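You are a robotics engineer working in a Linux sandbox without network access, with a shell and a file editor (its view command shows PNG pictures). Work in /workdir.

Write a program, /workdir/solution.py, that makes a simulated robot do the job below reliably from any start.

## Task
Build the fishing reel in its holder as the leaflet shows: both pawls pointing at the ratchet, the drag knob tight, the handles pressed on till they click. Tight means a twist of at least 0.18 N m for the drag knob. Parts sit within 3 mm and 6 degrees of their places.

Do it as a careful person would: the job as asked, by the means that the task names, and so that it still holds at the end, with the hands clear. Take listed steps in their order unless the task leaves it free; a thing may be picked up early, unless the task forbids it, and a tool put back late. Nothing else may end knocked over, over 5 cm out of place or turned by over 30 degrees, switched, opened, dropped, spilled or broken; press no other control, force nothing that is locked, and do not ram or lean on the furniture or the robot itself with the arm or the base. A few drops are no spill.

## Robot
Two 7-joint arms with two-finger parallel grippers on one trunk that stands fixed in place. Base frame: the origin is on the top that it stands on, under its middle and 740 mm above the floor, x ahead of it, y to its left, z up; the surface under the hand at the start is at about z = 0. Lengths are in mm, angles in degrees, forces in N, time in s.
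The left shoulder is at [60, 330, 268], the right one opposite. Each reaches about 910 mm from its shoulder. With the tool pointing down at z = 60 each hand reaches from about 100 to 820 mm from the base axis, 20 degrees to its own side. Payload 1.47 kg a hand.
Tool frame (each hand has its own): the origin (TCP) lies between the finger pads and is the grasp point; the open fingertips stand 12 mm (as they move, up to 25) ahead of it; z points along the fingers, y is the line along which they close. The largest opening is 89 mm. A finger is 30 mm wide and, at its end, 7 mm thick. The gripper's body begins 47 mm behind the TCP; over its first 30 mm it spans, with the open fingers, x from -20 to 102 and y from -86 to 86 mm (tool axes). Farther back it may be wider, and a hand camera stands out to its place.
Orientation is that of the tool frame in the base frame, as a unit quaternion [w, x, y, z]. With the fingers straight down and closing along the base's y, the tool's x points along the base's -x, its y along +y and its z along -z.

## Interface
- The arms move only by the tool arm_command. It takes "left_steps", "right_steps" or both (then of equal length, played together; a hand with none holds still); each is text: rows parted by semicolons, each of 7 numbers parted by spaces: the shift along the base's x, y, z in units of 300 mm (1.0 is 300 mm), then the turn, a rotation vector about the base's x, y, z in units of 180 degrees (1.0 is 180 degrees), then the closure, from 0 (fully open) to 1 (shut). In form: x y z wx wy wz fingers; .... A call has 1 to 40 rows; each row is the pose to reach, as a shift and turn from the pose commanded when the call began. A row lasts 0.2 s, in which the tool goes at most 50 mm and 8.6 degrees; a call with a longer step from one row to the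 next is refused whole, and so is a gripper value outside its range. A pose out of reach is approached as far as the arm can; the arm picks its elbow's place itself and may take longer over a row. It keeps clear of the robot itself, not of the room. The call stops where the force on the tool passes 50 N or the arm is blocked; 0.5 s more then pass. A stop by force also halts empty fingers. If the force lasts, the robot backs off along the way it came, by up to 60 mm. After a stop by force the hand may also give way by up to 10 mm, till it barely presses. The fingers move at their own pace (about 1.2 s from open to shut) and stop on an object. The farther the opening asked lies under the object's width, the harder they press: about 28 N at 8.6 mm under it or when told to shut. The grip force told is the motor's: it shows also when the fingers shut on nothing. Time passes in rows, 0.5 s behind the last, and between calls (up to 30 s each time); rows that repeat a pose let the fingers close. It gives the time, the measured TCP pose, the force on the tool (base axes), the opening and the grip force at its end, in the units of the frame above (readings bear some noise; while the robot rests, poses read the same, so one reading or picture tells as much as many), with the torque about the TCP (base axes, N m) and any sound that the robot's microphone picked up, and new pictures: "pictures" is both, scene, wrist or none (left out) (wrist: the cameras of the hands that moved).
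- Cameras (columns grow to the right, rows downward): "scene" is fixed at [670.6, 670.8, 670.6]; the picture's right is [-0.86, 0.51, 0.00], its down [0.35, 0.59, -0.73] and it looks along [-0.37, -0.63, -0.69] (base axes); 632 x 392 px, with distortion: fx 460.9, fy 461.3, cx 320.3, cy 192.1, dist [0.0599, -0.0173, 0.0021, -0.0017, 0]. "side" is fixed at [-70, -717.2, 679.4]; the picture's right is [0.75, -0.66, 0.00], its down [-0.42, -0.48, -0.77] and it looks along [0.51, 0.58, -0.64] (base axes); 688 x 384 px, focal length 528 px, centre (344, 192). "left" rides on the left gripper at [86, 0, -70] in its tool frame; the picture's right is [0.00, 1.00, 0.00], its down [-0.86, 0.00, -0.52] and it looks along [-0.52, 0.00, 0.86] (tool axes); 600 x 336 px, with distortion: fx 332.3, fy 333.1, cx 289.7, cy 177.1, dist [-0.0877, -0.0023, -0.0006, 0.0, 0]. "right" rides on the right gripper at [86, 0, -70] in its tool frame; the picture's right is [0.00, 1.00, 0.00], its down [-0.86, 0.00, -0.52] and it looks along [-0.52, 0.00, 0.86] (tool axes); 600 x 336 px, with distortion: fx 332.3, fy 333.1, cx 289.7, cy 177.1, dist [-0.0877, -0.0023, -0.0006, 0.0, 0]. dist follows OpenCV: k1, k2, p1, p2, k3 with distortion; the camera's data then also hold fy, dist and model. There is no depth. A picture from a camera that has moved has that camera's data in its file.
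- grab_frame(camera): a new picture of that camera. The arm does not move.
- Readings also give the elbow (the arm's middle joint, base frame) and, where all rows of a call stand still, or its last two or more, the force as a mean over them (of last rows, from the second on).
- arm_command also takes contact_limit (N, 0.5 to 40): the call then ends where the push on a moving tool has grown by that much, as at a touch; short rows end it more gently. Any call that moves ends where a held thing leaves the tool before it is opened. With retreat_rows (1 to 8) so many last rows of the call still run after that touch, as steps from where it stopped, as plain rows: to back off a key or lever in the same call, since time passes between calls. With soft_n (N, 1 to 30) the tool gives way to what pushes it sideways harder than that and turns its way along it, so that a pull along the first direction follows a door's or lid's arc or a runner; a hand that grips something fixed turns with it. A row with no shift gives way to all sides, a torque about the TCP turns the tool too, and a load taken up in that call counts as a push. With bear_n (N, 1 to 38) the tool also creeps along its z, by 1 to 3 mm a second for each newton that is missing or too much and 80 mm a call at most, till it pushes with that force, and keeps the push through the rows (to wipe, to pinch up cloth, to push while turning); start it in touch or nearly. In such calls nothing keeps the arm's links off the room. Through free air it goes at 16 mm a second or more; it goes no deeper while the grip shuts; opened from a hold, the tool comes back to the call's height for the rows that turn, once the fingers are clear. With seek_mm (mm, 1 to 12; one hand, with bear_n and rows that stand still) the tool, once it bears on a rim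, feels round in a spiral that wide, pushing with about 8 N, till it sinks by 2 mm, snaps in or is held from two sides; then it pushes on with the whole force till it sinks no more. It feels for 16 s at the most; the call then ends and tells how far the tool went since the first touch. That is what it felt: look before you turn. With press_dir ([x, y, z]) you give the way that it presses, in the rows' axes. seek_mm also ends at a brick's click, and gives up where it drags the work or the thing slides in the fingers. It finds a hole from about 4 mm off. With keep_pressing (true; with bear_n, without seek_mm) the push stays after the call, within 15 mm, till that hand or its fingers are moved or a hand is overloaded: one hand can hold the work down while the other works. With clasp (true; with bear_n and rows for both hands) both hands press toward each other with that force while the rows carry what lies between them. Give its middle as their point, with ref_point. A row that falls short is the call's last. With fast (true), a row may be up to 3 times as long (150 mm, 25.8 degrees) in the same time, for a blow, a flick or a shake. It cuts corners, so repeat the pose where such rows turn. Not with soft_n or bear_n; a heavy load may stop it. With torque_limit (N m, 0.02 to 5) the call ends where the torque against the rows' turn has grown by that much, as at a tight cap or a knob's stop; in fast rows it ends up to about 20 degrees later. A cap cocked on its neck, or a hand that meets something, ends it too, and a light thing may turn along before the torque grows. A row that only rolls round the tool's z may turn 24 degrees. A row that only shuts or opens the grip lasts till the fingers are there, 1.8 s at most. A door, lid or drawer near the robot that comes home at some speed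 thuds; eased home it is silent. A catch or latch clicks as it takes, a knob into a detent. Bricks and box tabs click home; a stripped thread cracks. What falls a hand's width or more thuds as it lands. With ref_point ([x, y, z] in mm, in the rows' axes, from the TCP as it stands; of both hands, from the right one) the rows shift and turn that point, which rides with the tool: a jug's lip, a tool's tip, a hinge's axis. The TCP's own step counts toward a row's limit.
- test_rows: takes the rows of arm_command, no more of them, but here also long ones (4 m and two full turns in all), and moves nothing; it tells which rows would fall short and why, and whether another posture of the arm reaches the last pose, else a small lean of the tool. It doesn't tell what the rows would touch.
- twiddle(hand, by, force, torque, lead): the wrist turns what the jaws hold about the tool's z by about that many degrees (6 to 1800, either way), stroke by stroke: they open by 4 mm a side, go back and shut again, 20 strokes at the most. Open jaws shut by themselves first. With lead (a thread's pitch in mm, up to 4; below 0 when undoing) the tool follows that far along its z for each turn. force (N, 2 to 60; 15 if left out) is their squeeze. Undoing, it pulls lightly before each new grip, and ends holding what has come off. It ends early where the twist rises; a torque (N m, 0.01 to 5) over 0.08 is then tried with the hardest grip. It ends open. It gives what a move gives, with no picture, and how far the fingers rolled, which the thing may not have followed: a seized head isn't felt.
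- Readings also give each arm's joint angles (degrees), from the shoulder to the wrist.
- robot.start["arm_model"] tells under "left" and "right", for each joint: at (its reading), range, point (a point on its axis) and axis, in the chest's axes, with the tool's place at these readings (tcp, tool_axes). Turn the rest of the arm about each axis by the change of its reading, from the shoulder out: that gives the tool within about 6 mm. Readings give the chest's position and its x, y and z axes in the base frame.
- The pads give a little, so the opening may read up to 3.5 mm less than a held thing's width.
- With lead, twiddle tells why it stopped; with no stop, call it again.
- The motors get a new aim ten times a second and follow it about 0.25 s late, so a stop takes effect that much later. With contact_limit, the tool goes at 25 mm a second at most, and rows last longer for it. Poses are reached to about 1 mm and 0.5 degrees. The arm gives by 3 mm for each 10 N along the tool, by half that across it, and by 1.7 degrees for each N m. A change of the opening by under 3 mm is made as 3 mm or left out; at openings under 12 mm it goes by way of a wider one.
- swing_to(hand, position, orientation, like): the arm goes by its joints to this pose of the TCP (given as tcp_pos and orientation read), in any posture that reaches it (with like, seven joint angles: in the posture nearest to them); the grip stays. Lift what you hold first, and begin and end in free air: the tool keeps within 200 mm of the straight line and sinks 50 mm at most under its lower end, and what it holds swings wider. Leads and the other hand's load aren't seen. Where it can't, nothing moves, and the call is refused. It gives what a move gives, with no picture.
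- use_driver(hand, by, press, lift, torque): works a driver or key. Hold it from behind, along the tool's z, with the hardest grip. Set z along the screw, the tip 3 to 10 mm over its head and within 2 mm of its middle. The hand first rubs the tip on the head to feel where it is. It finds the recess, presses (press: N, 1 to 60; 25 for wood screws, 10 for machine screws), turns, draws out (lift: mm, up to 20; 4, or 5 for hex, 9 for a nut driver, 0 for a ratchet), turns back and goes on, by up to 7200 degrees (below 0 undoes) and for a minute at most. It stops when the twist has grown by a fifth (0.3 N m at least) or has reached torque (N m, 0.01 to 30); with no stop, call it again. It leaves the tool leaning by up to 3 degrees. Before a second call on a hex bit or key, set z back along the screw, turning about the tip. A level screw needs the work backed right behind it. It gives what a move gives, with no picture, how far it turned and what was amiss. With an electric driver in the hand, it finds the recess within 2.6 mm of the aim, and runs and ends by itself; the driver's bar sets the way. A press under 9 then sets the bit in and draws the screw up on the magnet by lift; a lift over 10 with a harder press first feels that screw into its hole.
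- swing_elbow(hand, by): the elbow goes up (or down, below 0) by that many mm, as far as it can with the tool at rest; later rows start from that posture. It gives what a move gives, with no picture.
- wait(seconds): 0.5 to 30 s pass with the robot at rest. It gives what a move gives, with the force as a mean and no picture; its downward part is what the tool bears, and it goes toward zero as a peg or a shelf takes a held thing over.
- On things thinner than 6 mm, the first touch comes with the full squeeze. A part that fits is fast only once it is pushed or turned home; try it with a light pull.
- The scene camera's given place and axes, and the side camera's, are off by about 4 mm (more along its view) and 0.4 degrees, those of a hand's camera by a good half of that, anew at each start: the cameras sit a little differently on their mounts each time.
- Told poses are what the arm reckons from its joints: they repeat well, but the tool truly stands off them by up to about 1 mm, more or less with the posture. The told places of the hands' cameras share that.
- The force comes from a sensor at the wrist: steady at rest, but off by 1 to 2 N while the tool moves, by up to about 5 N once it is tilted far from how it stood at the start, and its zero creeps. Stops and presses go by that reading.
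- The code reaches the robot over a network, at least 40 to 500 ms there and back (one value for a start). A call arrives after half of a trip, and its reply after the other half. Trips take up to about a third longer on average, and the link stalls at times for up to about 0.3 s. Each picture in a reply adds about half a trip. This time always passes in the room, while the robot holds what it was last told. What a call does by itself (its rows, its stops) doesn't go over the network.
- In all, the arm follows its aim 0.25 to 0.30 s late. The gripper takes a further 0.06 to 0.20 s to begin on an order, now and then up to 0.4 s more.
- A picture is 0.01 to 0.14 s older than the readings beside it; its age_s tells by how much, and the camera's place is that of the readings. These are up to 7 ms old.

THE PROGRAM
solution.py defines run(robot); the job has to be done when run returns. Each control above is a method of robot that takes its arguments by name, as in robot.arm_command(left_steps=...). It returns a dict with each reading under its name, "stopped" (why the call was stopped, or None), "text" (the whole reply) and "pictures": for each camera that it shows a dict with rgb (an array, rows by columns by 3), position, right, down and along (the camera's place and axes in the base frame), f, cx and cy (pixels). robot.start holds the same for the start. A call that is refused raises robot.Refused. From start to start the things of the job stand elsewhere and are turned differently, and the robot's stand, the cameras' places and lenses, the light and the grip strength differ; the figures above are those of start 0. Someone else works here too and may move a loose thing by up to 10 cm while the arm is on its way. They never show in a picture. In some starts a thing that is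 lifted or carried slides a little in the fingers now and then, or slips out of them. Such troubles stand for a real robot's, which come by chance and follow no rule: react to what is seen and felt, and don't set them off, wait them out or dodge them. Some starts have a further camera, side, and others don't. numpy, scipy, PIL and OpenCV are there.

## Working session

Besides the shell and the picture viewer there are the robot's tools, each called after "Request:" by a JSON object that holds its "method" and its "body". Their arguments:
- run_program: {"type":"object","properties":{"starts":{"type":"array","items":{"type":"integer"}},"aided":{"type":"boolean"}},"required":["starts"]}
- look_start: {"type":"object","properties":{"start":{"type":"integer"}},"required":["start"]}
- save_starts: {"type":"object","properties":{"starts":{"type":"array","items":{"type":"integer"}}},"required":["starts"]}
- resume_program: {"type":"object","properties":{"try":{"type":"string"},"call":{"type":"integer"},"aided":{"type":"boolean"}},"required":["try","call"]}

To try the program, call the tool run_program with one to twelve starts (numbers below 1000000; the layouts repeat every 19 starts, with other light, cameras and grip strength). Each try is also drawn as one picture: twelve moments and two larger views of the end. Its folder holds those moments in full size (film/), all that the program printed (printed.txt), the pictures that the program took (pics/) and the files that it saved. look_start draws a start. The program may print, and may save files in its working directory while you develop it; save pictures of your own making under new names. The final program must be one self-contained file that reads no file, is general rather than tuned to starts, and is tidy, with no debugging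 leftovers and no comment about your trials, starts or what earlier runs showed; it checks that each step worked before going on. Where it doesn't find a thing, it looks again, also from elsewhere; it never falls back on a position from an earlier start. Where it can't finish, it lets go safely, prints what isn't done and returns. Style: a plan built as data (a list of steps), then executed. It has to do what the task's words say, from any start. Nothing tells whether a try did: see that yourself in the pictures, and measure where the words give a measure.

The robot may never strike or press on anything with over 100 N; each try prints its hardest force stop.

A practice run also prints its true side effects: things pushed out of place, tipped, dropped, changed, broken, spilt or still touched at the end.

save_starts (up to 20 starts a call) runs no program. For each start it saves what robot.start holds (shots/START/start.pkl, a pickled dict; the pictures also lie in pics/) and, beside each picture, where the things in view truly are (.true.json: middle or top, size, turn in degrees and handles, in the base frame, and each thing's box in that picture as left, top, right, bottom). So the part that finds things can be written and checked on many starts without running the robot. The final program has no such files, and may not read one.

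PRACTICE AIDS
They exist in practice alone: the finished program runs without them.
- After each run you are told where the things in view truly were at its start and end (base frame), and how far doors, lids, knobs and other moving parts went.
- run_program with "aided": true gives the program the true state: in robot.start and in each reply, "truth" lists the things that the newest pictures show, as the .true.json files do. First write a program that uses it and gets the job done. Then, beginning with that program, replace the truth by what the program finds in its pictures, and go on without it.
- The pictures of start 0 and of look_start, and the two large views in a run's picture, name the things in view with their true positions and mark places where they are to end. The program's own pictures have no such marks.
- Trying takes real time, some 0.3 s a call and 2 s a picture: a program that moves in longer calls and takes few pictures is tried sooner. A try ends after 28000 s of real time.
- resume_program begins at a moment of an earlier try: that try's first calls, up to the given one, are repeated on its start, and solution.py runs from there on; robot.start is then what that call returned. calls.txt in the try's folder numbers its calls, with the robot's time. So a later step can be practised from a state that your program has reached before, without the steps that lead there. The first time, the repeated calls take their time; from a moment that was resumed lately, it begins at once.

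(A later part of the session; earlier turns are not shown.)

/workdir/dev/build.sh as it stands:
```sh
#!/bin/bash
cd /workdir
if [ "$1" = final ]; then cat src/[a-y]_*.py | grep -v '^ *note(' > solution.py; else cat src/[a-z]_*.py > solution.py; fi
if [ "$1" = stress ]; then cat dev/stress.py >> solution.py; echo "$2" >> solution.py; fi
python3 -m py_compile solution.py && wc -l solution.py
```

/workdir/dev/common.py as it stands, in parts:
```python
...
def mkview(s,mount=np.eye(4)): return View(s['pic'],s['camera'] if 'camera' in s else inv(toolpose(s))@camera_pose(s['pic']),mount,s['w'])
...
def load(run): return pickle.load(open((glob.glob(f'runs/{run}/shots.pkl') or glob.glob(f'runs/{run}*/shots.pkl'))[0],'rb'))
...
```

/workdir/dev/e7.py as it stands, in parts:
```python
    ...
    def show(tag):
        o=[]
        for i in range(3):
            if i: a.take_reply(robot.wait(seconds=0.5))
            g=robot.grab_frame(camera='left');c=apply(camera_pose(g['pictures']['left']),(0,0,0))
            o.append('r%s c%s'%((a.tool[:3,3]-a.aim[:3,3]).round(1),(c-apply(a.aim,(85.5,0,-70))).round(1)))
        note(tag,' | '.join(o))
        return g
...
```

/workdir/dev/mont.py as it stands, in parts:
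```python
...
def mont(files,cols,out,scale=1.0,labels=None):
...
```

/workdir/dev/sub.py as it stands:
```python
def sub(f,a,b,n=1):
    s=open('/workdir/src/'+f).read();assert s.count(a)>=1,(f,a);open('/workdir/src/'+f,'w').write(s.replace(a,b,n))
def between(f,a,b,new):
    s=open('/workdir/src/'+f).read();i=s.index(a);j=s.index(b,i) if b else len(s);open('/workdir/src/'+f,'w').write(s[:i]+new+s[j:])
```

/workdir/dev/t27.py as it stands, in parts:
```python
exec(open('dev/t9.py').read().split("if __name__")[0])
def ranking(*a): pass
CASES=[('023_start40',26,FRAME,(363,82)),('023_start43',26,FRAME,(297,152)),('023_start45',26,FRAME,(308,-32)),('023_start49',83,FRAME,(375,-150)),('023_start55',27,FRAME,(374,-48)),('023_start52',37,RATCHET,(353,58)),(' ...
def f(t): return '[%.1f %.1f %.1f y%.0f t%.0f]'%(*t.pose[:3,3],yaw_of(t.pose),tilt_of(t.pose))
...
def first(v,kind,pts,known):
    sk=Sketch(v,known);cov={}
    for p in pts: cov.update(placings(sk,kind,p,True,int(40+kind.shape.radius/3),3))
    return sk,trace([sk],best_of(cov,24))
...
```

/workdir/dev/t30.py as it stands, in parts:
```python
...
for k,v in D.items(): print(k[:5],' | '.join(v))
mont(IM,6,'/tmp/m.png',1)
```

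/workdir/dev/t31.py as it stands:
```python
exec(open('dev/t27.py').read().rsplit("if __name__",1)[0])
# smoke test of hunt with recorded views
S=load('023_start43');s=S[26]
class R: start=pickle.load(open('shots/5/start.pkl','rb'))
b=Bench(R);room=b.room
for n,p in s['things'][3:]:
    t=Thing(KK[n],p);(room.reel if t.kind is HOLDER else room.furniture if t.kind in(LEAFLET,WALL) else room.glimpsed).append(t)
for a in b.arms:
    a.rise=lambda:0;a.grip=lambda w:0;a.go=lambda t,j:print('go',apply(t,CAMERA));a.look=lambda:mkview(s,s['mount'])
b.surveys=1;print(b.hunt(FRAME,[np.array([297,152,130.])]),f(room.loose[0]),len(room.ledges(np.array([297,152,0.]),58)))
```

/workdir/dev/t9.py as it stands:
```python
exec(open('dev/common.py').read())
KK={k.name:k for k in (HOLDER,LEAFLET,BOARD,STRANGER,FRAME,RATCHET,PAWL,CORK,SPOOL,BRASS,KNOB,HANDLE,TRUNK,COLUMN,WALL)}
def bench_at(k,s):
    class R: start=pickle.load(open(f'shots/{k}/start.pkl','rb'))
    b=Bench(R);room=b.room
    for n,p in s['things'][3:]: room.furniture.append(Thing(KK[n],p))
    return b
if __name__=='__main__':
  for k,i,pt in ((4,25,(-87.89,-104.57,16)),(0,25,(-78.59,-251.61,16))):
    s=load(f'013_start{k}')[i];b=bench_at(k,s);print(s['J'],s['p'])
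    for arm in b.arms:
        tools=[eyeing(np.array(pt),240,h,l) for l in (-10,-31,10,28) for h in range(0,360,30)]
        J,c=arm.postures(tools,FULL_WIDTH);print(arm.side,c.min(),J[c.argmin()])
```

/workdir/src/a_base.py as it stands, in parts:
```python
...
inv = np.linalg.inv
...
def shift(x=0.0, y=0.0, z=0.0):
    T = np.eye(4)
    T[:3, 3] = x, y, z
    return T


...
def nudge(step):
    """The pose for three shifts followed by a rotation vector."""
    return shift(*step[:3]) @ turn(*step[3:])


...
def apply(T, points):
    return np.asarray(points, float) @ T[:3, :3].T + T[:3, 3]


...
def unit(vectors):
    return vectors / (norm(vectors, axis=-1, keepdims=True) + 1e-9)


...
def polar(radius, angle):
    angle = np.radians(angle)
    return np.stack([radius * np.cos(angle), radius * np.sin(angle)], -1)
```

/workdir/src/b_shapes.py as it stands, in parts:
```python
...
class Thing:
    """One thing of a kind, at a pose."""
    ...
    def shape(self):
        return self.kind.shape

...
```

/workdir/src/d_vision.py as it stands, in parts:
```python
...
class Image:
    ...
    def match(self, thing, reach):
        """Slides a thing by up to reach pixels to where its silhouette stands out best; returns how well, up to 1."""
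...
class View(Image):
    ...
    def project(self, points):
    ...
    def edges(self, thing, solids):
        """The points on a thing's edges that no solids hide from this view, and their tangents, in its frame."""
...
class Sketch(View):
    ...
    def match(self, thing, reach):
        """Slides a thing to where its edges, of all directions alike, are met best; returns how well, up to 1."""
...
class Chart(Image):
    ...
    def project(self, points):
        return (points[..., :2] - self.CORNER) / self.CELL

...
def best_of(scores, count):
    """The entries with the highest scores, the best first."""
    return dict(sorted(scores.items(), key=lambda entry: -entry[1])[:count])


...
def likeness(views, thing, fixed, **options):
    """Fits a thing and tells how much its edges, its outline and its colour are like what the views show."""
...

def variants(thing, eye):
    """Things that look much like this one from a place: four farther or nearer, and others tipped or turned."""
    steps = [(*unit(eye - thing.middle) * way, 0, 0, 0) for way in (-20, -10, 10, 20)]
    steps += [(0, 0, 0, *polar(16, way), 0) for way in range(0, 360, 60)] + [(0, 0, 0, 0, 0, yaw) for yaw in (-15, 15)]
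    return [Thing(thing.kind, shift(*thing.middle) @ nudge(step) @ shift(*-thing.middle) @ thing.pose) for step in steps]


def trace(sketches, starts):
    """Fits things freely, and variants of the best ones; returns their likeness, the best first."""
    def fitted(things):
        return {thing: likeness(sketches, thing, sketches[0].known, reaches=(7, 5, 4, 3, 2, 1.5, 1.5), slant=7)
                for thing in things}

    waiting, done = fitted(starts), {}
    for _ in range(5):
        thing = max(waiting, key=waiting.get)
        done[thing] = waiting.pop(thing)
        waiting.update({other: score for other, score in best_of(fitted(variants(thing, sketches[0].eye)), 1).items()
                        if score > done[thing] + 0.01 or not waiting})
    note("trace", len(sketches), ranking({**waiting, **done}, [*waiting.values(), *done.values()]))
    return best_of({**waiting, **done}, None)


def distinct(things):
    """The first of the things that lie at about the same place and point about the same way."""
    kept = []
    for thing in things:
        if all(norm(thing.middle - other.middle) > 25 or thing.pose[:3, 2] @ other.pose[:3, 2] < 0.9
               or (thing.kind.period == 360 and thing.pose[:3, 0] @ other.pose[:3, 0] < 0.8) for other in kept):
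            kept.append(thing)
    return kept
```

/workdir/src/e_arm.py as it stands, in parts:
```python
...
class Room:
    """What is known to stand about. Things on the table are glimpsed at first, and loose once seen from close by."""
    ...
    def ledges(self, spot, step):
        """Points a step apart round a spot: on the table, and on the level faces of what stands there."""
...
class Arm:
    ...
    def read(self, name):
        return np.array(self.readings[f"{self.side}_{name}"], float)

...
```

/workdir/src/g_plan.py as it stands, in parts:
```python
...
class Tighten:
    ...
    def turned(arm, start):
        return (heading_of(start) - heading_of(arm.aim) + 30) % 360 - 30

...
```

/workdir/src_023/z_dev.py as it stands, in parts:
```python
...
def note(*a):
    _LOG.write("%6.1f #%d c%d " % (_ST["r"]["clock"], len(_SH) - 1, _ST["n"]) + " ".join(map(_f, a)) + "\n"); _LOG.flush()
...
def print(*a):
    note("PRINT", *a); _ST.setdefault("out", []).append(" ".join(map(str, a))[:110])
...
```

```bash
cd /workdir && sed -i 's/^b.surveys=1;/exec("def ranking"+open("src\/z_dev.py").read().split("def ranking")[1].split("def print")[0])\ndef note(*a):\n    if a[0]=="trace": print(a[1],[(f(t),round(float(s),2)) for t,s in a[2]])\nprint([(t.kind.name,t.middle.round()) for t in room.glimpsed]);b.surveys=1;/' dev/t31.py && python3 dev/t31.py 2>&1 | head -5 | cut -c1-700
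```

```text
[('spool', array([ 398., -118.,   18.])), ('peg board', array([450., 218.,  12.])), ('thing not yet known', array([ 361., -334.,   16.])), ('thing not yet known', array([ 455., -248.,   16.])), ('thing not yet known', array([ 342., -223.,   16.])), ('thing not yet known', array([361., 247.,  16.])), ('thing not yet known', array([319., 355.,  16.])), ('thing not yet known', array([378., 359.,  16.])), ('thing not yet known', array([732., 555.,  16.]))]
go [285.2  131.56 301.42]
1 [('[302.1 166.9 13.4 y-68 t3]', 0.24), ('[302.4 166.3 18.1 y-67 t1]', 0.21), ('[301.4 161.5 5.3 y-75 t4]', 0.18), ('[303.6 162.9 4.4 y-64 t1]', 0.17)]
go [300.87 351.36 315.92]
2 [('[302.5 166.4 14.1 y-68 t3]', 0.24), ('[302.6 166.3 14.3 y-68 t3]', 0.24)]
```

```bash
cd /workdir && cat > /tmp/e4.py <<'EOF'
exec(open('dev/sub.py').read())
between('d_vision.py','def variants(','def distinct','''def variants(thing, eye):
    """Things that look much like this one from a place: four farther or nearer, and others tipped or turned."""
    pivot = apply(thing.pose, thing.shape.edges(apply(inv(thing.pose), eye))[0].mean(0))
    steps = [(*unit(eye - pivot) * way, 0, 0, 0) for way in (-20, -10, 10, 20)]
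    steps += [(0, 0, 0, *polar(min(16, 900 / thing.shape.radius), way), 0) for way in range(0, 360, 60)]
    steps += [(0, 0, 0, 0, 0, yaw) for yaw in (-15, 15)]
    return [Thing(thing.kind, shift(*pivot) @ nudge(step) @ shift(*-pivot) @ thing.pose) for step in steps]


def trace(sketches, starts):
    """Fits things freely, and variants of the best ones; returns their likeness, the best first."""
    def fitted(things):
        for thing in things:
            sketches[0].match(thing, 5)
        return {thing: likeness(sketches, thing, sketches[0].known, reaches=(7, 5, 4, 3, 2, 1.5, 1.5), slant=7)
                for thing in things}

    waiting, done = fitted(starts), {}
    while waiting and len(done) < 6:
        thing = max(waiting, key=waiting.get)
        done[thing] = waiting.pop(thing)
        (other, score), = best_of(fitted(variants(thing, sketches[0].eye)), 1).items()
        if score > done[thing] + 0.01:
            waiting[other] = score
    note("trace", len(sketches), ranking({**waiting, **done}, [*waiting.values(), *done.values()]))
    return best_of({**waiting, **done}, None)


''')
EOF
python3 /tmp/e4.py; cat > dev/t32.py <<'EOF'
exec(open('dev/t27.py').read().rsplit("if __name__",1)[0])
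rng=np.random.default_rng(int(sys.argv[1]))
for run,i,kind,spot in CASES[:8]:
    S=load(run);v=mkview(S[i],S[i]['mount']);room=Room();reel=room.reel=[Thing(KK[n],p) for n,p in S[i]['reel']];out=[];t0=time.time()
    for k in range(3):
        sk,r=first(v,kind,room.ledges(np.r_[spot+rng.uniform(-30,30,2),0],50+kind.shape.radius/2),reel);t=next(iter(r));out.append((f(t),round(float(r[t]),2)))
    print(run[4:],out,round((time.time()-t0)/3),flush=True)
EOF
(python3 dev/t32.py 1 > /tmp/a.txt & python3 dev/t32.py 2 > /tmp/b.txt; wait); sort /tmp/a.txt /tmp/b.txt | tr -d "'()"
```

```text
Still running in the background as job /tmp/bash_jobs.1000/a114432347f9 (pid 9346).
```

```bash
cd /workdir && for i in $(seq 110); do [ -f /tmp/bash_jobs.1000/a114432347f9/rc ] && break; sleep 5; done; sort /tmp/a.txt /tmp/b.txt | tr -d "'()"; cat /tmp/bash_jobs.1000/a114432347f9/stderr | tail -3
```

```text
start33 [[294.7 0.9 24.2 y0 t9], 0.53, [294.9 0.9 24.8 y0 t9], 0.53, [294.7 0.9 24.2 y0 t9], 0.53] 6
start33 [[294.7 0.9 24.3 y0 t9], 0.53, [294.7 0.9 24.2 y0 t9], 0.53, [294.7 0.9 24.2 y0 t9], 0.53] 5
start40 [[367.4 74.8 23.5 y-64 t8], 0.55, [367.4 74.8 23.5 y-64 t8], 0.55, [367.4 74.8 23.5 y-64 t8], 0.55] 93
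start40 [[367.4 74.8 23.5 y-64 t8], 0.55, [367.4 74.8 23.5 y-64 t8], 0.55, [367.4 74.8 23.5 y-64 t8], 0.55] 97
start42 [[368.0 -153.1 11.0 y135 t92], 0.48, [368.0 -153.2 10.9 y135 t92], 0.49, [368.0 -153.2 11.0 y135 t92], 0.47] 9
start42 [[368.1 -153.1 11.2 y135 t92], 0.48, [368.0 -153.2 11.0 y135 t92], 0.48, [368.1 -152.9 11.9 y136 t93], 0.49] 10
start43 [[302.1 164.8 9.7 y-67 t12], 0.53, [302.1 164.8 9.7 y-67 t12], 0.53, [302.1 164.8 9.7 y-67 t12], 0.53] 84
start43 [[302.1 164.8 9.7 y-67 t12], 0.53, [302.2 164.7 9.8 y-67 t12], 0.53, [302.1 164.8 9.7 y-67 t12], 0.53] 84
start45 [[265.9 -3.4 11.2 y-27 t14], 0.41, [265.9 -3.4 11.2 y-27 t14], 0.41, [265.9 -3.4 11.2 y-27 t14], 0.41] 96
start45 [[266.0 -3.4 11.3 y-27 t14], 0.41, [266.0 -3.4 11.3 y-27 t14], 0.41, [265.9 -3.4 11.2 y-27 t14], 0.41] 101
start49 [[357.1 -165.2 23.5 y-109 t0], 0.62, [357.1 -165.2 23.5 y-109 t0], 0.62, [357.2 -165.2 23.5 y-109 t0], 0.62] 104
start49 [[357.1 -165.2 23.5 y-109 t0], 0.62, [357.1 -165.2 23.5 y-109 t0], 0.62, [357.2 -165.2 23.5 y-109 t0], 0.62] 106
start52 [[348.7 40.8 49.0 y165 t166], 0.27, [349.0 42.6 49.6 y-172 t175], 0.27, [349.0 42.6 49.1 y-172 t173], 0.26] 9
start52 [[349.0 42.6 49.7 y-172 t175], 0.27, [345.2 46.4 25.3 y7 t6], 0.26, [349.0 42.6 49.7 y-172 t175], 0.26] 12
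start55 [[380.2 -60.0 20.9 y-99 t6], 0.51, [380.2 -60.0 20.9 y-99 t6], 0.51, [380.2 -60.0 20.8 y-99 t6], 0.51] 92
start55 [[380.2 -60.0 20.9 y-99 t6], 0.51, [380.2 -60.0 20.9 y-99 t6], 0.51, [380.2 -60.0 20.9 y-99 t6], 0.51] 94
```

```bash
cd /workdir && dev/build.sh stress 'CHANCE=.5; QUOTA={"frame":1,"ratchet":1,"pawl":2,"cork washer":1,"spool":1,"brass washer":1,"drag knob":1,"handle":1}'
```

```text
1879 solution.py
```

Request:
{"method": "run_program", "body": {"starts": [56,57,58,59,60,61,62,63]}}

```text
start 56: the program ran to its end; ended at 3941 s after 1722 calls; force stops 0; side effects: none; picture: runs/024_start56/film.png
truly, at the start (base frame, mm): reel frame middle [255.0, 257.0, 37.0], turned -63.0 degrees; brass ratchet middle [270.0, 490.0, 7.0], turned 96.0 degrees; steel pawl middle [323.0, 364.0, 6.0], turned -166.0 degrees; steel pawl middle [396.0, 453.0, 6.0], turned 171.0 degrees; cork washer middle [409.0, 251.0, 23.0], turned -92.0 degrees; reel spool middle [120.0, -142.0, 19.0], turned -103.0 degrees; brass washer middle [407.0, 181.0, 22.0], turned -92.0 degrees; drag knob middle [421.0, -130.0, 8.0], turned 58.0 degrees; reel handle middle [186.0, -234.0, 8.0], turned 102.0 degrees; reel handle middle [298.0, -301.0, 8.0], turned -131.0 degrees; fishing reel leaflet middle [645.0, 37.0, 133.0], turned -92.0 degrees; peg board middle [408.0, 216.0, 12.0], turned -92.0 degrees; fishing bobber middle [665.0, 610.0, 15.0], turned -90.0 degrees; fishing bobber middle [715.0, 550.0, 15.0], turned -90.0 degrees
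truly, at the end (base frame, mm): reel frame middle [362.0, 50.0, 53.0], turned -91.0 degrees; brass ratchet middle [376.0, 50.0, 27.0], turned -13.0 degrees; steel pawl middle [376.0, 79.0, 26.0], turned -90.0 degrees; steel pawl middle [375.0, 21.0, 26.0], turned 89.0 degrees; cork washer middle [376.0, 50.0, 36.0], turned 139.0 degrees; reel spool middle [375.0, 50.0, 57.0], turned 89.0 degrees; brass washer middle [376.0, 49.0, 75.0], turned -106.0 degrees; drag knob middle [783.0, -285.0, 16.0], turned 140.0 degrees; reel handle middle [186.0, -234.0, 8.0], turned 102.0 degrees; reel handle middle [298.0, -301.0, 8.0], turned -131.0 degrees
put the drag knob on the frame: a pose is out of the arm's reach
put the drag knob on the frame: a pose is out of the arm's reach
put the drag knob on the frame: a pose is out of the arm's reach
put the drag knob on the frame: a pose is out of the arm's reach
Not done: put the drag knob on the frame; tighten the drag knob; put the handle on the spool; press the handle

start 57: the program ran to its end; ended at 2072 s after 1165 calls; force stops 0; side effects: none; picture: runs/024_start57/film.png
truly, at the start (base frame, mm): reel frame middle [275.0, 171.0, 37.0], turned 59.0 degrees; brass ratchet middle [462.0, 346.0, 7.0], turned -123.0 degrees; steel pawl middle [369.0, 306.0, 6.0], turned 28.0 degrees; steel pawl middle [421.0, 236.0, 6.0], turned -69.0 degrees; cork washer middle [497.0, 206.0, 23.0], turned -63.0 degrees; reel spool middle [215.0, -217.0, 19.0], turned -46.0 degrees; brass washer middle [528.0, 143.0, 22.0], turned -63.0 degrees; drag knob middle [420.0, -219.0, 8.0], turned -32.0 degrees; reel handle middle [271.0, -356.0, 8.0], turned -37.0 degrees; reel handle middle [519.0, -404.0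, 8.0], turned -73.0 degrees; fishing reel leaflet middle [667.0, -141.0, 133.0], turned -91.0 degrees; peg board middle [512.0, 174.0, 12.0], turned -63.0 degrees
truly, at the end (base frame, mm): reel frame middle [361.0, -51.0, 53.0], turned -90.0 degrees; brass ratchet middle [375.0, -52.0, 26.0], turned 175.0 degrees; steel pawl middle [375.0, -23.0, 26.0], turned -91.0 degrees; steel pawl middle [375.0, -80.0, 26.0], turned 89.0 degrees; cork washer middle [375.0, -51.0, 35.0], turned -90.0 degrees; reel spool middle [375.0, -52.0, 56.0], turned 89.0 degrees; brass washer middle [375.0, -52.0, 75.0], turned -91.0 degrees; drag knob middle [375.0, -51.0, 85.0], turned 33.0 degrees; reel handle middle [374.0, -92.0, 76.0], turned 71.0 degrees; reel handle middle [375.0, -12.0, 76.0], turned -13.0 degrees
put the pawl on the frame: the pawl is no longer where it was
put the drag knob on the frame: the drag knob slipped out of the fingers
put the handle on the spool: the handle slipped out of the fingers
put the handle on the spool: the handle slipped out of the fingers
The reel is built.

start 58: the program ran to its end; ended at 2728 s after 1478 calls; force stops 0; side effects: none; picture: runs/024_start58/film.png
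truly, at the start (base frame, mm): reel frame middle [200.0, 90.0, 37.0], turned -79.0 degrees; brass ratchet middle [286.0, 292.0, 7.0], turned 0.0 degrees; steel pawl middle [365.0, 216.0, 6.0], turned -147.0 degrees; steel pawl middle [307.0, 223.0, 6.0], turned -116.0 degrees; cork washer middle [424.0, 137.0, 23.0], turned -79.0 degrees; reel spool middle [329.0, -351.0, 19.0], turned 37.0 degrees; brass washer middle [438.0, 69.0, 22.0], turned -79.0 degrees; drag knob middle [246.0, -233.0, 8.0], turned 163.0 degrees; reel handle middle [212.0, -342.0, 8.0], turned 87.0 degrees; reel handle middle [458.0, -406.0, 8.0], turned -148.0 degrees; fishing reel leaflet middle [615.0, -170.0, 133.0], turned -88.0 degrees; peg board middle [431.0, 103.0, 12.0], turned -79.0 degrees; fishing bobber middle [665.0, 400.0, 15.0], turned -90.0 degrees; fishing bobber middle [615.0, 460.0, 15.0], turned -90.0 degrees
truly, at the end (base frame, mm): reel frame middle [312.0, -99.0, 53.0], turned -91.0 degrees; brass ratchet middle [326.0, -99.0, 26.0], turned 7.0 degrees; steel pawl middle [326.0, -71.0, 26.0], turned -91.0 degrees; steel pawl middle [325.0, -128.0, 26.0], turned 88.0 degrees; cork washer middle [325.0, -99.0, 35.0], turned -96.0 degrees; reel spool middle [326.0, -99.0, 56.0], turned 88.0 degrees; brass washer middle [326.0, -100.0, 75.0], turned 4.0 degrees; drag knob middle [326.0, -99.0, 85.0], turned 165.0 degrees; reel handle middle [342.0, -78.0, 71.0], turned 29.0 degrees; reel handle middle [280.0, 100.0, 13.0], turned -139.0 degrees
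put the handle on the spool: the handle does not go on
put the handle on the spool: the handle does not go on
put the handle on the spool: the handle does not go on
put the handle on the spool: the handle does not go on
Not done: put the handle on the spool; press the handle home; put the handle on the spool; press the handle ho

start 59: the program ran to its end; ended at 2494 s after 1302 calls; force stops 0; side effects: none; picture: runs/024_start59/film.png
truly, at the start (base frame, mm): reel frame middle [287.0, 222.0, 37.0], turned 91.0 degrees; brass ratchet middle [326.0, 435.0, 7.0], turned 118.0 degrees; steel pawl middle [268.0, 353.0, 6.0], turned 47.0 degrees; steel pawl middle [403.0, 396.0, 6.0], turned 15.0 degrees; cork washer middle [435.0, 324.0, 23.0], turned -107.0 degrees; reel spool middle [285.0, -129.0, 19.0], turned -105.0 degrees; brass washer middle [415.0, 257.0, 22.0], turned -107.0 degrees; drag knob middle [433.0, -126.0, 8.0], turned 58.0 degrees; reel handle middle [336.0, -369.0, 8.0], turned -69.0 degrees; reel handle middle [544.0, -218.0, 8.0], turned -68.0 degrees; fishing reel leaflet middle [631.0, 56.0, 133.0], turned -91.0 degrees; peg board middle [425.0, 291.0, 12.0], turned -107.0 degrees; fishing bobber middle [665.0, 610.0, 15.0], turned -90.0 degrees; fishing bobber middle [715.0, 550.0, 15.0], turned -90.0 degrees
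truly, at the end (base frame, mm): reel frame middle [362.0, 50.0, 53.0], turned -90.0 degrees; brass ratchet middle [376.0, 50.0, 27.0], turned 67.0 degrees; steel pawl middle [376.0, 21.0, 26.0], turned 93.0 degrees; steel pawl middle [376.0, 79.0, 26.0], turned -90.0 degrees; cork washer middle [443.0, 236.0, 10.0], turned -118.0 degrees; reel spool middle [285.0, -129.0, 19.0], turned -105.0 degrees; brass washer middle [415.0, 257.0, 22.0], turned -107.0 degrees; drag knob middle [433.0, -126.0, 8.0], turned 58.0 degrees; reel handle middle [336.0, -369.0, 8.0], turned -69.0 degrees; reel handle middle [544.0, -218.0, 8.0], turned -68.0 degrees
put the cork washer on the frame: the fingers met something beside the cork washer
put the cork washer on the frame: the fingers met something beside the cork washer
put the cork washer on the frame: the fingers met something beside the cork washer
put the cork washer on the frame: the fingers met something beside the cork washer
Not done: put the cork washer on the frame; check the pawl once more; check the pawl once more; put the spool

start 60: the program ran to its end; ended at 1861 s after 912 calls; force stops 1, the hardest at 50 N; side effects: none; picture: runs/024_start60/film.png
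truly, at the start (base frame, mm): reel frame middle [210.0, 96.0, 37.0], turned -30.0 degrees; brass ratchet middle [372.0, 184.0, 7.0], turned -113.0 degrees; steel pawl middle [365.0, 256.0, 6.0], turned -132.0 degrees; steel pawl middle [324.0, 266.0, 6.0], turned -167.0 degrees; cork washer middle [462.0, 220.0, 23.0], turned -53.0 degrees; reel spool middle [358.0, -285.0, 19.0], turned -112.0 degrees; brass washer middle [504.0, 164.0, 22.0], turned -53.0 degrees; drag knob middle [475.0, -219.0, 8.0], turned -41.0 degrees; reel handle middle [206.0, -269.0, 8.0], turned -162.0 degrees; reel handle middle [373.0, -391.0, 8.0], turned -112.0 degrees; peg board middle [483.0, 192.0, 12.0], turned -53.0 degrees; fishing reel leaflet middle [667.0, -71.0, 133.0], turned -90.0 degrees; fishing bobber middle [665.0, 510.0, 15.0], turned -90.0 degrees; fishing bobber middle [715.0, 450.0, 15.0], turned -90.0 degrees
truly, at the end (base frame, mm): reel frame middle [362.0, -50.0, 53.0], turned -90.0 degrees; brass ratchet middle [376.0, -50.0, 27.0], turned -131.0 degrees; steel pawl middle [376.0, -21.0, 26.0], turned -90.0 degrees; cork washer middle [376.0, -49.0, 36.0], turned -90.0 degrees; reel spool middle [376.0, -49.0, 57.0], turned -89.0 degrees; brass washer middle [478.0, 27.0, 2.0], turned -103.0 degrees; drag knob middle [475.0, -219.0, 8.0], turned -41.0 degrees; reel handle middle [206.0, -269.0, 8.0], turned -162.0 degrees; reel handle middle [373.0, -391.0, 8.0], turned -112.0 degrees
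put the brass washer on the frame: the brass washer is not in the fingers as it should be
put the brass washer on the frame: the brass washer is not in the fingers as it should be
put the brass washer on the frame: the brass washer slipped out of the fingers
put the brass washer on the frame: the brass washer is not in the fingers as it should be
Not done: put the brass washer on the frame; put the drag knob on the frame; tighten the drag knob; put the ha

start 61: the program ran to its end; ended at 1506 s after 876 calls; force stops 0; side effects: none; picture: runs/024_start61/film.png
truly, at the start (base frame, mm): reel frame middle [252.0, 129.0, 37.0], turned -39.0 degrees; brass ratchet middle [277.0, 335.0, 7.0], turned -5.0 degrees; steel pawl middle [219.0, 280.0, 6.0], turned 65.0 degrees; steel pawl middle [389.0, 230.0, 6.0], turned 45.0 degrees; cork washer middle [489.0, 192.0, 23.0], turned -116.0 degrees; reel spool middle [221.0, -240.0, 19.0], turned 51.0 degrees; brass washer middle [459.0, 129.0, 22.0], turned -116.0 degrees; drag knob middle [470.0, -259.0, 8.0], turned 39.0 degrees; reel handle middle [460.0, -314.0, 8.0], turned 110.0 degrees; reel handle middle [462.0, -407.0, 8.0], turned 100.0 degrees; peg board middle [474.0, 161.0, 12.0], turned -116.0 degrees; fishing reel leaflet middle [656.0, -77.0, 133.0], turned -87.0 degrees
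truly, at the end (base frame, mm): reel frame middle [362.0, -51.0, 53.0], turned -91.0 degrees; brass ratchet middle [376.0, -50.0, 27.0], turned -34.0 degrees; steel pawl middle [375.0, -79.0, 26.0], turned 90.0 degrees; steel pawl middle [406.0, -85.0, 25.0], turned 7.0 degrees; cork washer middle [489.0, 192.0, 23.0], turned -116.0 degrees; reel spool middle [221.0, -240.0, 19.0], turned 51.0 degrees; brass washer middle [459.0, 129.0, 22.0], turned -116.0 degrees; drag knob middle [470.0, -259.0, 8.0], turned 39.0 degrees; reel handle middle [460.0, -314.0, 8.0], turned 110.0 degrees; reel handle middle [462.0, -407.0, 8.0], turned 100.0 degrees
put the pawl on the frame: the pawl is out of reach
put the pawl on the frame: the pawl is out of reach
put the pawl on the frame: the pawl is out of reach
put the pawl on the frame: the pawl is out of reach
Not done: put the pawl on the frame; put the cork washer on the frame; check the pawl once more; check the paw

start 62: the program ran to its end; ended at 2559 s after 1481 calls; force stops 0; side effects: none; picture: runs/024_start62/film.png
truly, at the start (base frame, mm): reel frame middle [234.0, 188.0, 37.0], turned -38.0 degrees; brass ratchet middle [317.0, 355.0, 7.0], turned 88.0 degrees; steel pawl middle [359.0, 249.0, 6.0], turned 0.0 degrees; steel pawl middle [376.0, 360.0, 6.0], turned 21.0 degrees; cork washer middle [448.0, 254.0, 23.0], turned -91.0 degrees; reel spool middle [395.0, -116.0, 19.0], turned -60.0 degrees; brass washer middle [447.0, 184.0, 22.0], turned -91.0 degrees; drag knob middle [452.0, -246.0, 8.0], turned -15.0 degrees; reel handle middle [340.0, -219.0, 8.0], turned -35.0 degrees; reel handle middle [359.0, -332.0, 8.0], turned 16.0 degrees; peg board middle [447.0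, 219.0, 12.0], turned -91.0 degrees; fishing reel leaflet middle [641.0, 128.0, 133.0], turned -98.0 degrees; fishing bobber middle [715.0, 550.0, 15.0], turned -90.0 degrees; fishing bobber middle [665.0, 610.0, 15.0], turned -90.0 degrees
truly, at the end (base frame, mm): reel frame middle [362.0, 50.0, 53.0], turned -89.0 degrees; brass ratchet middle [376.0, 50.0, 27.0], turned -10.0 degrees; steel pawl middle [376.0, 79.0, 26.0], turned -90.0 degrees; steel pawl middle [377.0, 21.0, 26.0], turned 91.0 degrees; cork washer middle [377.0, 50.0, 36.0], turned -54.0 degrees; reel spool middle [377.0, 50.0, 57.0], turned -90.0 degrees; brass washer middle [411.0, 70.0, 65.0], turned -111.0 degrees; drag knob middle [452.0, -246.0, 8.0], turned -15.0 degrees; reel handle middle [340.0, -219.0, 8.0], turned -35.0 degrees; reel handle middle [359.0, -332.0, 8.0], turned 16.0 degrees
put the brass washer on the frame: no brass washer is to be seen
put the brass washer on the frame: no brass washer is to be seen
put the brass washer on the frame: no brass washer is to be seen
put the brass washer on the frame: no brass washer is to be seen
Not done: put the brass washer on the frame; put the drag knob on the frame; tighten the drag knob; put the ha

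start 63: the program ran to its end; ended at 1660 s after 860 calls; force stops 0; side effects: none; picture: runs/024_start63/film.png
truly, at the start (base frame, mm): reel frame middle [246.0, 444.0, 37.0], turned -106.0 degrees; brass ratchet middle [186.0, 185.0, 7.0], turned 25.0 degrees; steel pawl middle [276.0, 247.0, 6.0], turned 174.0 degrees; steel pawl middle [376.0, 218.0, 6.0], turned 75.0 degrees; cork washer middle [444.0, 278.0, 23.0], turned -73.0 degrees; reel spool middle [164.0, -141.0, 19.0], turned -139.0 degrees; brass washer middle [464.0, 211.0, 22.0], turned -73.0 degrees; drag knob middle [486.0, -124.0, 8.0], turned -50.0 degrees; reel handle middle [373.0, -236.0, 8.0], turned 155.0 degrees; reel handle middle [409.0, -310.0, 8.0], turned 107.0 degrees; fishing reel leaflet middle [640.0, 91.0, 133.0], turned -88.0 degrees; peg board middle [454.0, 245.0, 12.0], turned -73.0 degrees; fishing bobber middle [665.0, 610.0, 15.0], turned -90.0 degrees
truly, at the end (base frame, mm): reel frame middle [361.0, 49.0, 53.0], turned -90.0 degrees; brass ratchet middle [375.0, 48.0, 26.0], turned -54.0 degrees; steel pawl middle [376.0, 77.0, 26.0], turned -90.0 degrees; steel pawl middle [376.0, 20.0, 26.0], turned 87.0 degrees; cork washer middle [375.0, 48.0, 35.0], turned -106.0 degrees; reel spool middle [375.0, 48.0, 56.0], turned 90.0 degrees; brass washer middle [376.0, 49.0, 75.0], turned -105.0 degrees; drag knob middle [375.0, 49.0, 85.0], turned -44.0 degrees; reel handle middle [375.0, 8.0, 76.0], turned 5.0 degrees; reel handle middle [376.0, 88.0, 76.0], turned 62.0 degrees
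put the pawl on the frame: the pawl slipped out of the fingers
put the pawl on the frame: the pawl slipped out of the fingers
put the spool on the frame: the spool slipped out of the fingers
put the handle on the spool: the handle slipped out of the fingers
The reel is built.
```

```bash
cd /workdir && cat > dev/ev.sh <<'EOF'
#!/bin/bash
# short event list of runs
for r in "$@"; do echo "== $r"; grep -E "DROP|PRINT|tracked|Traceback" runs/$r/log.txt | sed -E 's/^ *([0-9]+)\.[0-9] (#[0-9]+) c[0-9]+ /\2 /; s/PRINT (put the|press|check)[a-z ]*: the /! /; s/\.[0-9]{2}([] ])/\1/g; s/\.[0-9]([] ])/\1/g; s/ +/ /g; s/(DROP [a-z ]*\[[^]]*\]).*/\1/; s/ washer//g; s/drag //g; s/ out of the fingers//' | grep -v "slipped" | cut -c1-70 | awk '{k=$0; sub(/^#[0-9]+ /,"",k); if(k!=p) printf "%s; ", $0; p=k} END{print ""}'; done
EOF
chmod +x dev/ev.sh; dev/ev.sh 024_start5{6,7,8,9} 024_start6{0,1,2,3}
```

```text
== 024_start56
#33 ! ratchet is no longer where it was; #53 DROP ratchet [365 478 118]; #73 tracked ratchet[400 486 14 y-157 t175] 0.33; #93 tracked ratchet[298 428 13 y160 t180] 0.35; #99 tracked ratchet[204 443 16 y129 t90] 0.38; #122 tracked ratchet[323 325 16 y-151 t169] 0.30; #127 tracked ratchet[322 348 13 y-179 t174] 0.28; #133 tracked ratchet[228 298 16 y94 t90] 0.41; #139 tracked ratchet[300 194 16 y1 t90] 0.45; #145 tracked ratchet[261 258 0 y11 t0] 0.36; #152 ! pawl is no longer where it was; #183 DROP cork [389 82 113]; #186 tracked cork[390 78 27 y18 t25] 0.47; #192 tracked cork[340 -100 0 y-0 t0] 0.84; #204 DROP spool [516 73 462]; #218 tracked spool[463 -180 0 y66 t0] 0.64; #234 DROP knob [397 -21 117 ]; #286 tracked knob[776 -290 15 y138 t90] 0.42; #286 ! knob is out of reach; #328 PRINT put the knob on the frame: no knob is to be seen; #357 PRINT put the knob on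 the frame: a pose is out of the arm's reach; #399 PRINT Not done: put the knob on the frame; tighten the knob; put ; 
== 024_start57
#45 DROP pawl [401 69 121]; #48 tracked pawl[355 127 12 y114 t180] 0.58; #54 tracked pawl[279 99 12 y69 t180] 0.59; #60 tracked pawl[219 143 12 y39 t90] 0.47; #62 ! pawl is not in the fingers as it should be; #79 tracked pawl[206 137 6 y-157 t90] 0.54; #84 tracked pawl[251 138 7 y-135 t90] 0.65; #87 DROP pawl [291 115 118]; #90 tracked pawl[170 158 6 y129 t90] 0.50; #96 tracked pawl[202 156 0 y-163 t0] 0.67; #101 tracked pawl[200 165 6 y178 t90] 0.57; #107 tracked pawl[355 95 6 y134 t90] 0.49; #113 tracked pawl[303 218 0 y-126 t0] 0.72; #115 ! pawl is no longer where it was; #131 tracked pawl[255 163 0 y-125 t0] 0.70; #163 DROP knob [387. -74 113]; #166 tracked knob[384 -72 67 y-14 t26] 0.40; #172 tracked knob[379 -199 0 y26 t0] 0.74; #184 DROP handle [ 341 -295 119]; #187 tracked handle[348 -316 7 y-141 t88] 0.55; #197 tracked handle[257 -280 7 y75 t88] 0.57; #221 PRINT The reel is built.; 
== 024_start58
#22 DROP frame [302 -58 134]; #25 tracked frame[319 -59 24 y-94 t0] 0.52; #37 DROP ratchet [342 192 147]; #52 tracked ratchet[320 151 12 y-175 t168] 0.33; #54 ! fingers met something beside the ratchet; #71 tracked ratchet[320 151 15 y-154 t175] 0.28; #77 tracked ratchet[264 41 16 y-35 t90] 0.41; #83 tracked ratchet[321 82 0 y-0 t0] 0.36; #99 DROP pawl [364 24 121]; #102 tracked pawl[398 88 6 y121 t90] 0.41; #108 tracked pawl[322 158 0 y80 t0] 0.62; #111 DROP pawl [338 -9 122]; #114 tracked pawl[307 46 7 y-42 t90] 0.43; #120 tracked pawl[262 178 0 y67 t0] 0.67; #130 DROP cork [394 16 115]; #133 tracked cork[383 4 0 y-30 t0] 0.71; #145 DROP spool [ 346 -156 110 ]; #148 tracked spool[347 -181 18 y70 t22] 0.49; #154 tracked spool[340 -440 0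 y72 t0] 0.65; #163 DROP brass [363 -57 112]; #166 tracked brass[376 -40 16 y15 t0] 0.57; #172 tracked brass[360 40 0 y0 t0] 0.80; #183 DROP knob [325 -99 117]; #195 DROP handle [326 -60 122]; #198 tracked handle[328 -60 69 y27 t88] 0.47; #198 ! handle is out of reach; #215 ! handle does not go on; #252 PRINT Not done: put the handle on the spool; press the handle hom; 
== 024_start59
#23 DROP frame [350 109 139]; #26 tracked frame[351 148 13 y-35 t15] 0.53; #32 tracked frame[520 440 0 y-6 t0] 0.62; #45 DROP ratchet [412 186 119]; #48 tracked ratchet[415 181 0 y12 t0] 0.34; #57 DROP pawl [378 117 129]; #60 tracked pawl[361 152 10 y-115 t90] 0.56; #68 DROP pawl [374 17 115]; #71 tracked pawl[362 21 26 y77 t85] 0.56; #71 ! pawl is out of reach; #73 tracked pawl[314 194 6 y-24 t90] 0.53; #79 tracked pawl[263 238 0 y89 t0] 0.77; #102 tracked pawl[358 25 27 y88 t90] 0.78; #102 ! pawl is out of reach; #118 tracked pawl[358 25 27 y87 t90] 0.44; #118 ! pawl is out of reach; #134 tracked pawl[358 25 26 y87 t90] 0.55; #134 ! pawl is out of reach; #150 tracked pawl[357 25 26 y87 t85] 0.56; #150 ! pawl is out of reach; #166 tracked pawl[358 25 28 y88 t90] 0.79; #172 tracked pawl[338 206 7 y177 t99] 0.37; #178 tracked pawl[282 238 0 y86 t0] 0.78; #188 DROP cork [439 249 113]; #191 tracked cork[442 235 7 y18 t26] 0.53; #193 ! fingers met something beside the cork; #211 tracked cork[442 235 8 y1 t26] 0.54; #213 ! fingers met something beside the cork; #231 tracked cork[442 234 8 y-16 t27] 0.63; #233 ! fingers met something beside the cork; #251 tracked cork[442 235 8 y0 t26] 0.62; #253 ! fingers met something beside the cork; #271 tracked cork[442 234 8 y-16 t26] 0.54; #273 ! fingers met something beside the cork; #287 tracked cork[441 236 8 y-15 t26] 0.70; #289 ! fingers met something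 beside the cork; #310 tracked cork[442 234 8 y1 t27] 0.61; #312 ! fingers met something beside the cork; #312 PRINT Not done: put the cork on the frame; check the pawl once mo; 
== 024_start60
#23 DROP frame [298 19 152]; #26 tracked frame[275 36 14 y-46 t15] 0.56; #28 ! fingers met something over the frame; #43 tracked frame[275 35 14 y-46 t15] 0.57; #49 tracked frame[380 400 0 y44 t0] 0.64; #66 DROP pawl [403 165 129]; #69 tracked pawl[467 131 7 y-77 t90] 0.67; #72 DROP pawl [375 204 104]; #75 tracked pawl[427 161 6 y-0 t90] 0.47; #87 tracked pawl[322 157 0 y82 t0] 0.68; #111 DROP brass [455 52 113]; #114 tracked brass[454 49 0 y-0 t0] 0.83; #116 ! brass is not in the fingers as it should be; #133 tracked brass[452 49 0 y0 t0] 0.86; #135 ! brass is not in the fingers as it should be; #153 tracked brass[453 50 0 y-0 t0] 0.79; #158 tracked brass[454 49 0 y0 t0] 0.82; #160 ! brass is not in the fingers as it should be; #179 tracked brass[468 42 0 y0 t0] 0.86; #181 ! brass is not in the fingers as it should be; #199 tracked brass[472 39 0 y0 t0] 0.77; #204 tracked brass[475 31 0 y-0 t0] 0.87; #206 ! brass is not in the fingers as it should be; #206 PRINT Not done: put the brass on the frame; put the knob on the f; 
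== 024_start61
#36 DROP pawl [388 223 117]; #39 tracked pawl[325 144 0 y49 t0] 0.75; #44 tracked pawl[327 146 0 y64 t0] 0.82; #47 DROP pawl [377 -50 120 ]; #50 tracked pawl[390 -86 25 y14 t90] 0.53; #50 ! pawl is out of reach; #55 ! pawl does not go on; #58 tracked pawl[380 -200 0 y110 t0] 0.63; #84 tracked pawl[400 -81 25 y-140 t83] 0.45; #84 ! pawl is out of reach; #100 tracked pawl[401 -81 26 y6 t90] 0.34; #100 ! pawl is out of reach; #117 tracked pawl[401 -81 27 y6 t90] 0.46; #117 ! pawl is out of reach; #133 tracked pawl[400 -80 26 y-173 t90] 0.61; #133 ! pawl is out of reach; #149 tracked pawl[401 -82 24 y3 t84] 0.43; #149 ! pawl is out of reach; #165 tracked pawl[401 -81 26 y6 t90] 0.36; #165 ! pawl is out of reach; #181 tracked pawl[401 -81 26 y5 t90] 0.48; #181 ! pawl is out of reach; #197 tracked pawl[400 -80 26 y5 t90] 0.57; #197 ! pawl is out of reach; #197 PRINT Not done: put the pawl on the frame; put the cork on the fr; 
== 024_start62
#33 DROP ratchet [391 157 122]; #36 tracked ratchet[399 164 0 y23 t0] 0.38; #45 DROP pawl [379 170 122]; #48 tracked pawl[303 149 0 y-52 t0] 0.75; #60 tracked pawl[340 199 0 y-8 t0] 0.68; #63 DROP pawl [353 171 118]; #66 tracked pawl[307 213 7 y-171 t90] 0.41; #72 tracked pawl[262 259 0 y91 t0] 0.71; #82 DROP cork [397 85 113]; #85 tracked cork[396 84 32 y14 t0] 0.63; #103 DROP brass [391 69 112]; #154 PRINT put the brass on the frame: no brass is to be seen; #368 PRINT Not done: put the brass on the frame; put the knob on the f; 
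== 024_start63
#37 DROP pawl [367 70 128]; #40 tracked pawl[363 93 32 y-73 t175] 0.36; #47 tracked pawl[374 215 0 y74 t0] 0.57; #60 tracked pawl[281 233 6 y-14 t90] 0.42; #66 tracked pawl[283 238 0 y97 t0] 0.61; #69 DROP pawl [356 127 124]; #72 tracked pawl[338 185 6 y-148 t90] 0.46; #78 tracked pawl[357 193 6 y165 t90] 0.53; #85 tracked pawl[243 278 0 y-128 t0] 0.55; #104 DROP spool [375 49 128]; #127 DROP handle [ 425 -243 119]; #163 PRINT The reel is built.; 
```

```bash
cd /workdir && sed -n '/#114 .*tracked/,/#116 .*PRINT/p' runs/024_start60/log.txt | cut -c1-170; grep "gripped\|reply" runs/024_start60/log.txt | tail -11 | cut -c1-190; echo; sed -n '/#191 .*tracked/,/#193 .*PRINT/p' runs/024_start59/log.txt | cut -c1-170; echo; grep "trace" runs/024_start62/log.txt | sed -n '/#10[3-9] /p' | cut -c1-260 | head -3
cat > dev/show.py <<'EOF'
exec(open('dev/t9.py').read().split("if __name__")[0])
# show.py RUN:shot:x,y,z ... crops round a point
ims=[]
for a in sys.argv[1:]:
    run,i,p=a.split(':');s=load(run)[int(i)];v=mkview(s,s['mount']);u=v.project(np.array(p.split(','),float)).astype(int);R=75
    im=np.pad(s['pic']['rgb'][...,::-1],((R,R),(R,R),(0,0)));u=np.clip(u,0,(599,335));im=cv2.resize(im[u[1]:u[1]+2*R,u[0]:u[0]+2*R],(300,300),interpolation=cv2.INTER_CUBIC)
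    cv2.putText(im,f'{run[9:]} #{i}',(30,20),0,.6,(0,255,255),2);ims.append(im)
mont(ims,4,'/tmp/m.png',1)
EOF
python3 dev/show.py 024_start58:197:335,-60,70 024_start59:70:362,25,26 024_start59:190:442,235,8 024_start59:193:442,235,8 024_start60:113:454,49,2 024_start60:116:454,49,2 024_start61:49:390,-86,25 024_start61:83:400,-81,25 024_start62:104:411,70,65 024_start62:105:411,70,65 024_start56:286:776,-290,15 024_start56:235:376,50,60
```

```text
1102.2 #114 c516 tracked brass washer[454.52 49.79 0.00 y-0.0 t0.0] 0.83
1116.9 #114 c518 went left [ 35.   9.  -0. 122.   0.  49. -85.] [-2.  0.  2. -0. -0.  0.  0.]
1118.2 #115 c520 pick look brass washer[454.45 49.23 0.00 y-0.0 t0.0] 0.89
1123.7 #116 c523 pick look brass washer[454.20 49.02 0.00 y-0.0 t0.0] 0.92
1129.6 #116 c526 gripped 7.2 0.75 [ 7.6 -4.1  0. ]
1131.4 #116 c527 PRINT put the brass washer on the frame: the brass washer is not in the fingers as it should be
1839.4 #204 c905 reply left None {'stops so far': '1, the hardest at 50 N'} [475.30 30.40 135.20]
1843.5 #205 c907 reply left None {'stops so far': '1, the hardest at 50 N'} [476.80 30.70 65.70]
1844.8 #205 c908 reply left None {'stops so far': '1, the hardest at 50 N'} [476.90 30.60 66.10]
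1847.5 #206 c910 reply left None {'stops so far': '1, the hardest at 50 N'} [476.40 31.30 31.70]
1849.3 #206 c911 reply left None {'stops so far': '1, the hardest at 50 N'} [477.00 30.80 26.20]
1851.2 #206 c912 reply left None {'stops so far': '1, the hardest at 50 N'} [477.60 30.30 27.50]
1851.2 #206 c912 gripped 0.0 0.53 [ 1.3 -0.4  4.1]
1852.8 #206 c913 reply left None {'stops so far': '1, the hardest at 50 N'} [477.70 31.60 26.30]
1855.2 #206 c914 reply left None {'stops so far': '1, the hardest at 50 N'} [476.80 30.90 135.10]
1858.2 #206 c915 reply left None {'stops so far': '1, the hardest at 50 N'} [443.40 444.90 266.90]
1860.5 #206 c916 reply left None {'stops so far': '1, the hardest at 50 N'} [151.00 568.50 329.50]

1582.7 #191 c817 tracked cork washer[442.36 235.24 7.98 y18.0 t26.7] 0.53
1601.1 #191 c819 went left [ 15.  15.   0. 112.  -1.  79. -60.] [-1. -0.  1.  0. -0. -0.  0.]
1602.2 #192 c821 pick look cork washer[441.91 235.15 8.26 y18.1 t27.3] 0.84
1607.0 #193 c824 pick look cork washer[441.97 235.10 8.03 y17.9 t26.9] 0.86
1610.8 #193 c826 PRINT put the cork washer on the frame: the fingers met something beside the cork washer

 849.6 #105 c495 trace 1 [[brass washer[296.91 68.12 21.95 y-2.2 t34.5] 0.16] [brass washer[295.28 67.47 23.38 y0.0 t2.0] 0.11] [brass washer[313.61 61.78 63.70 y-0.0 t7.8] 0.04] [brass washer[349.46 -47.29 3.85 y0.0 t0.6] 0.02]]
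```

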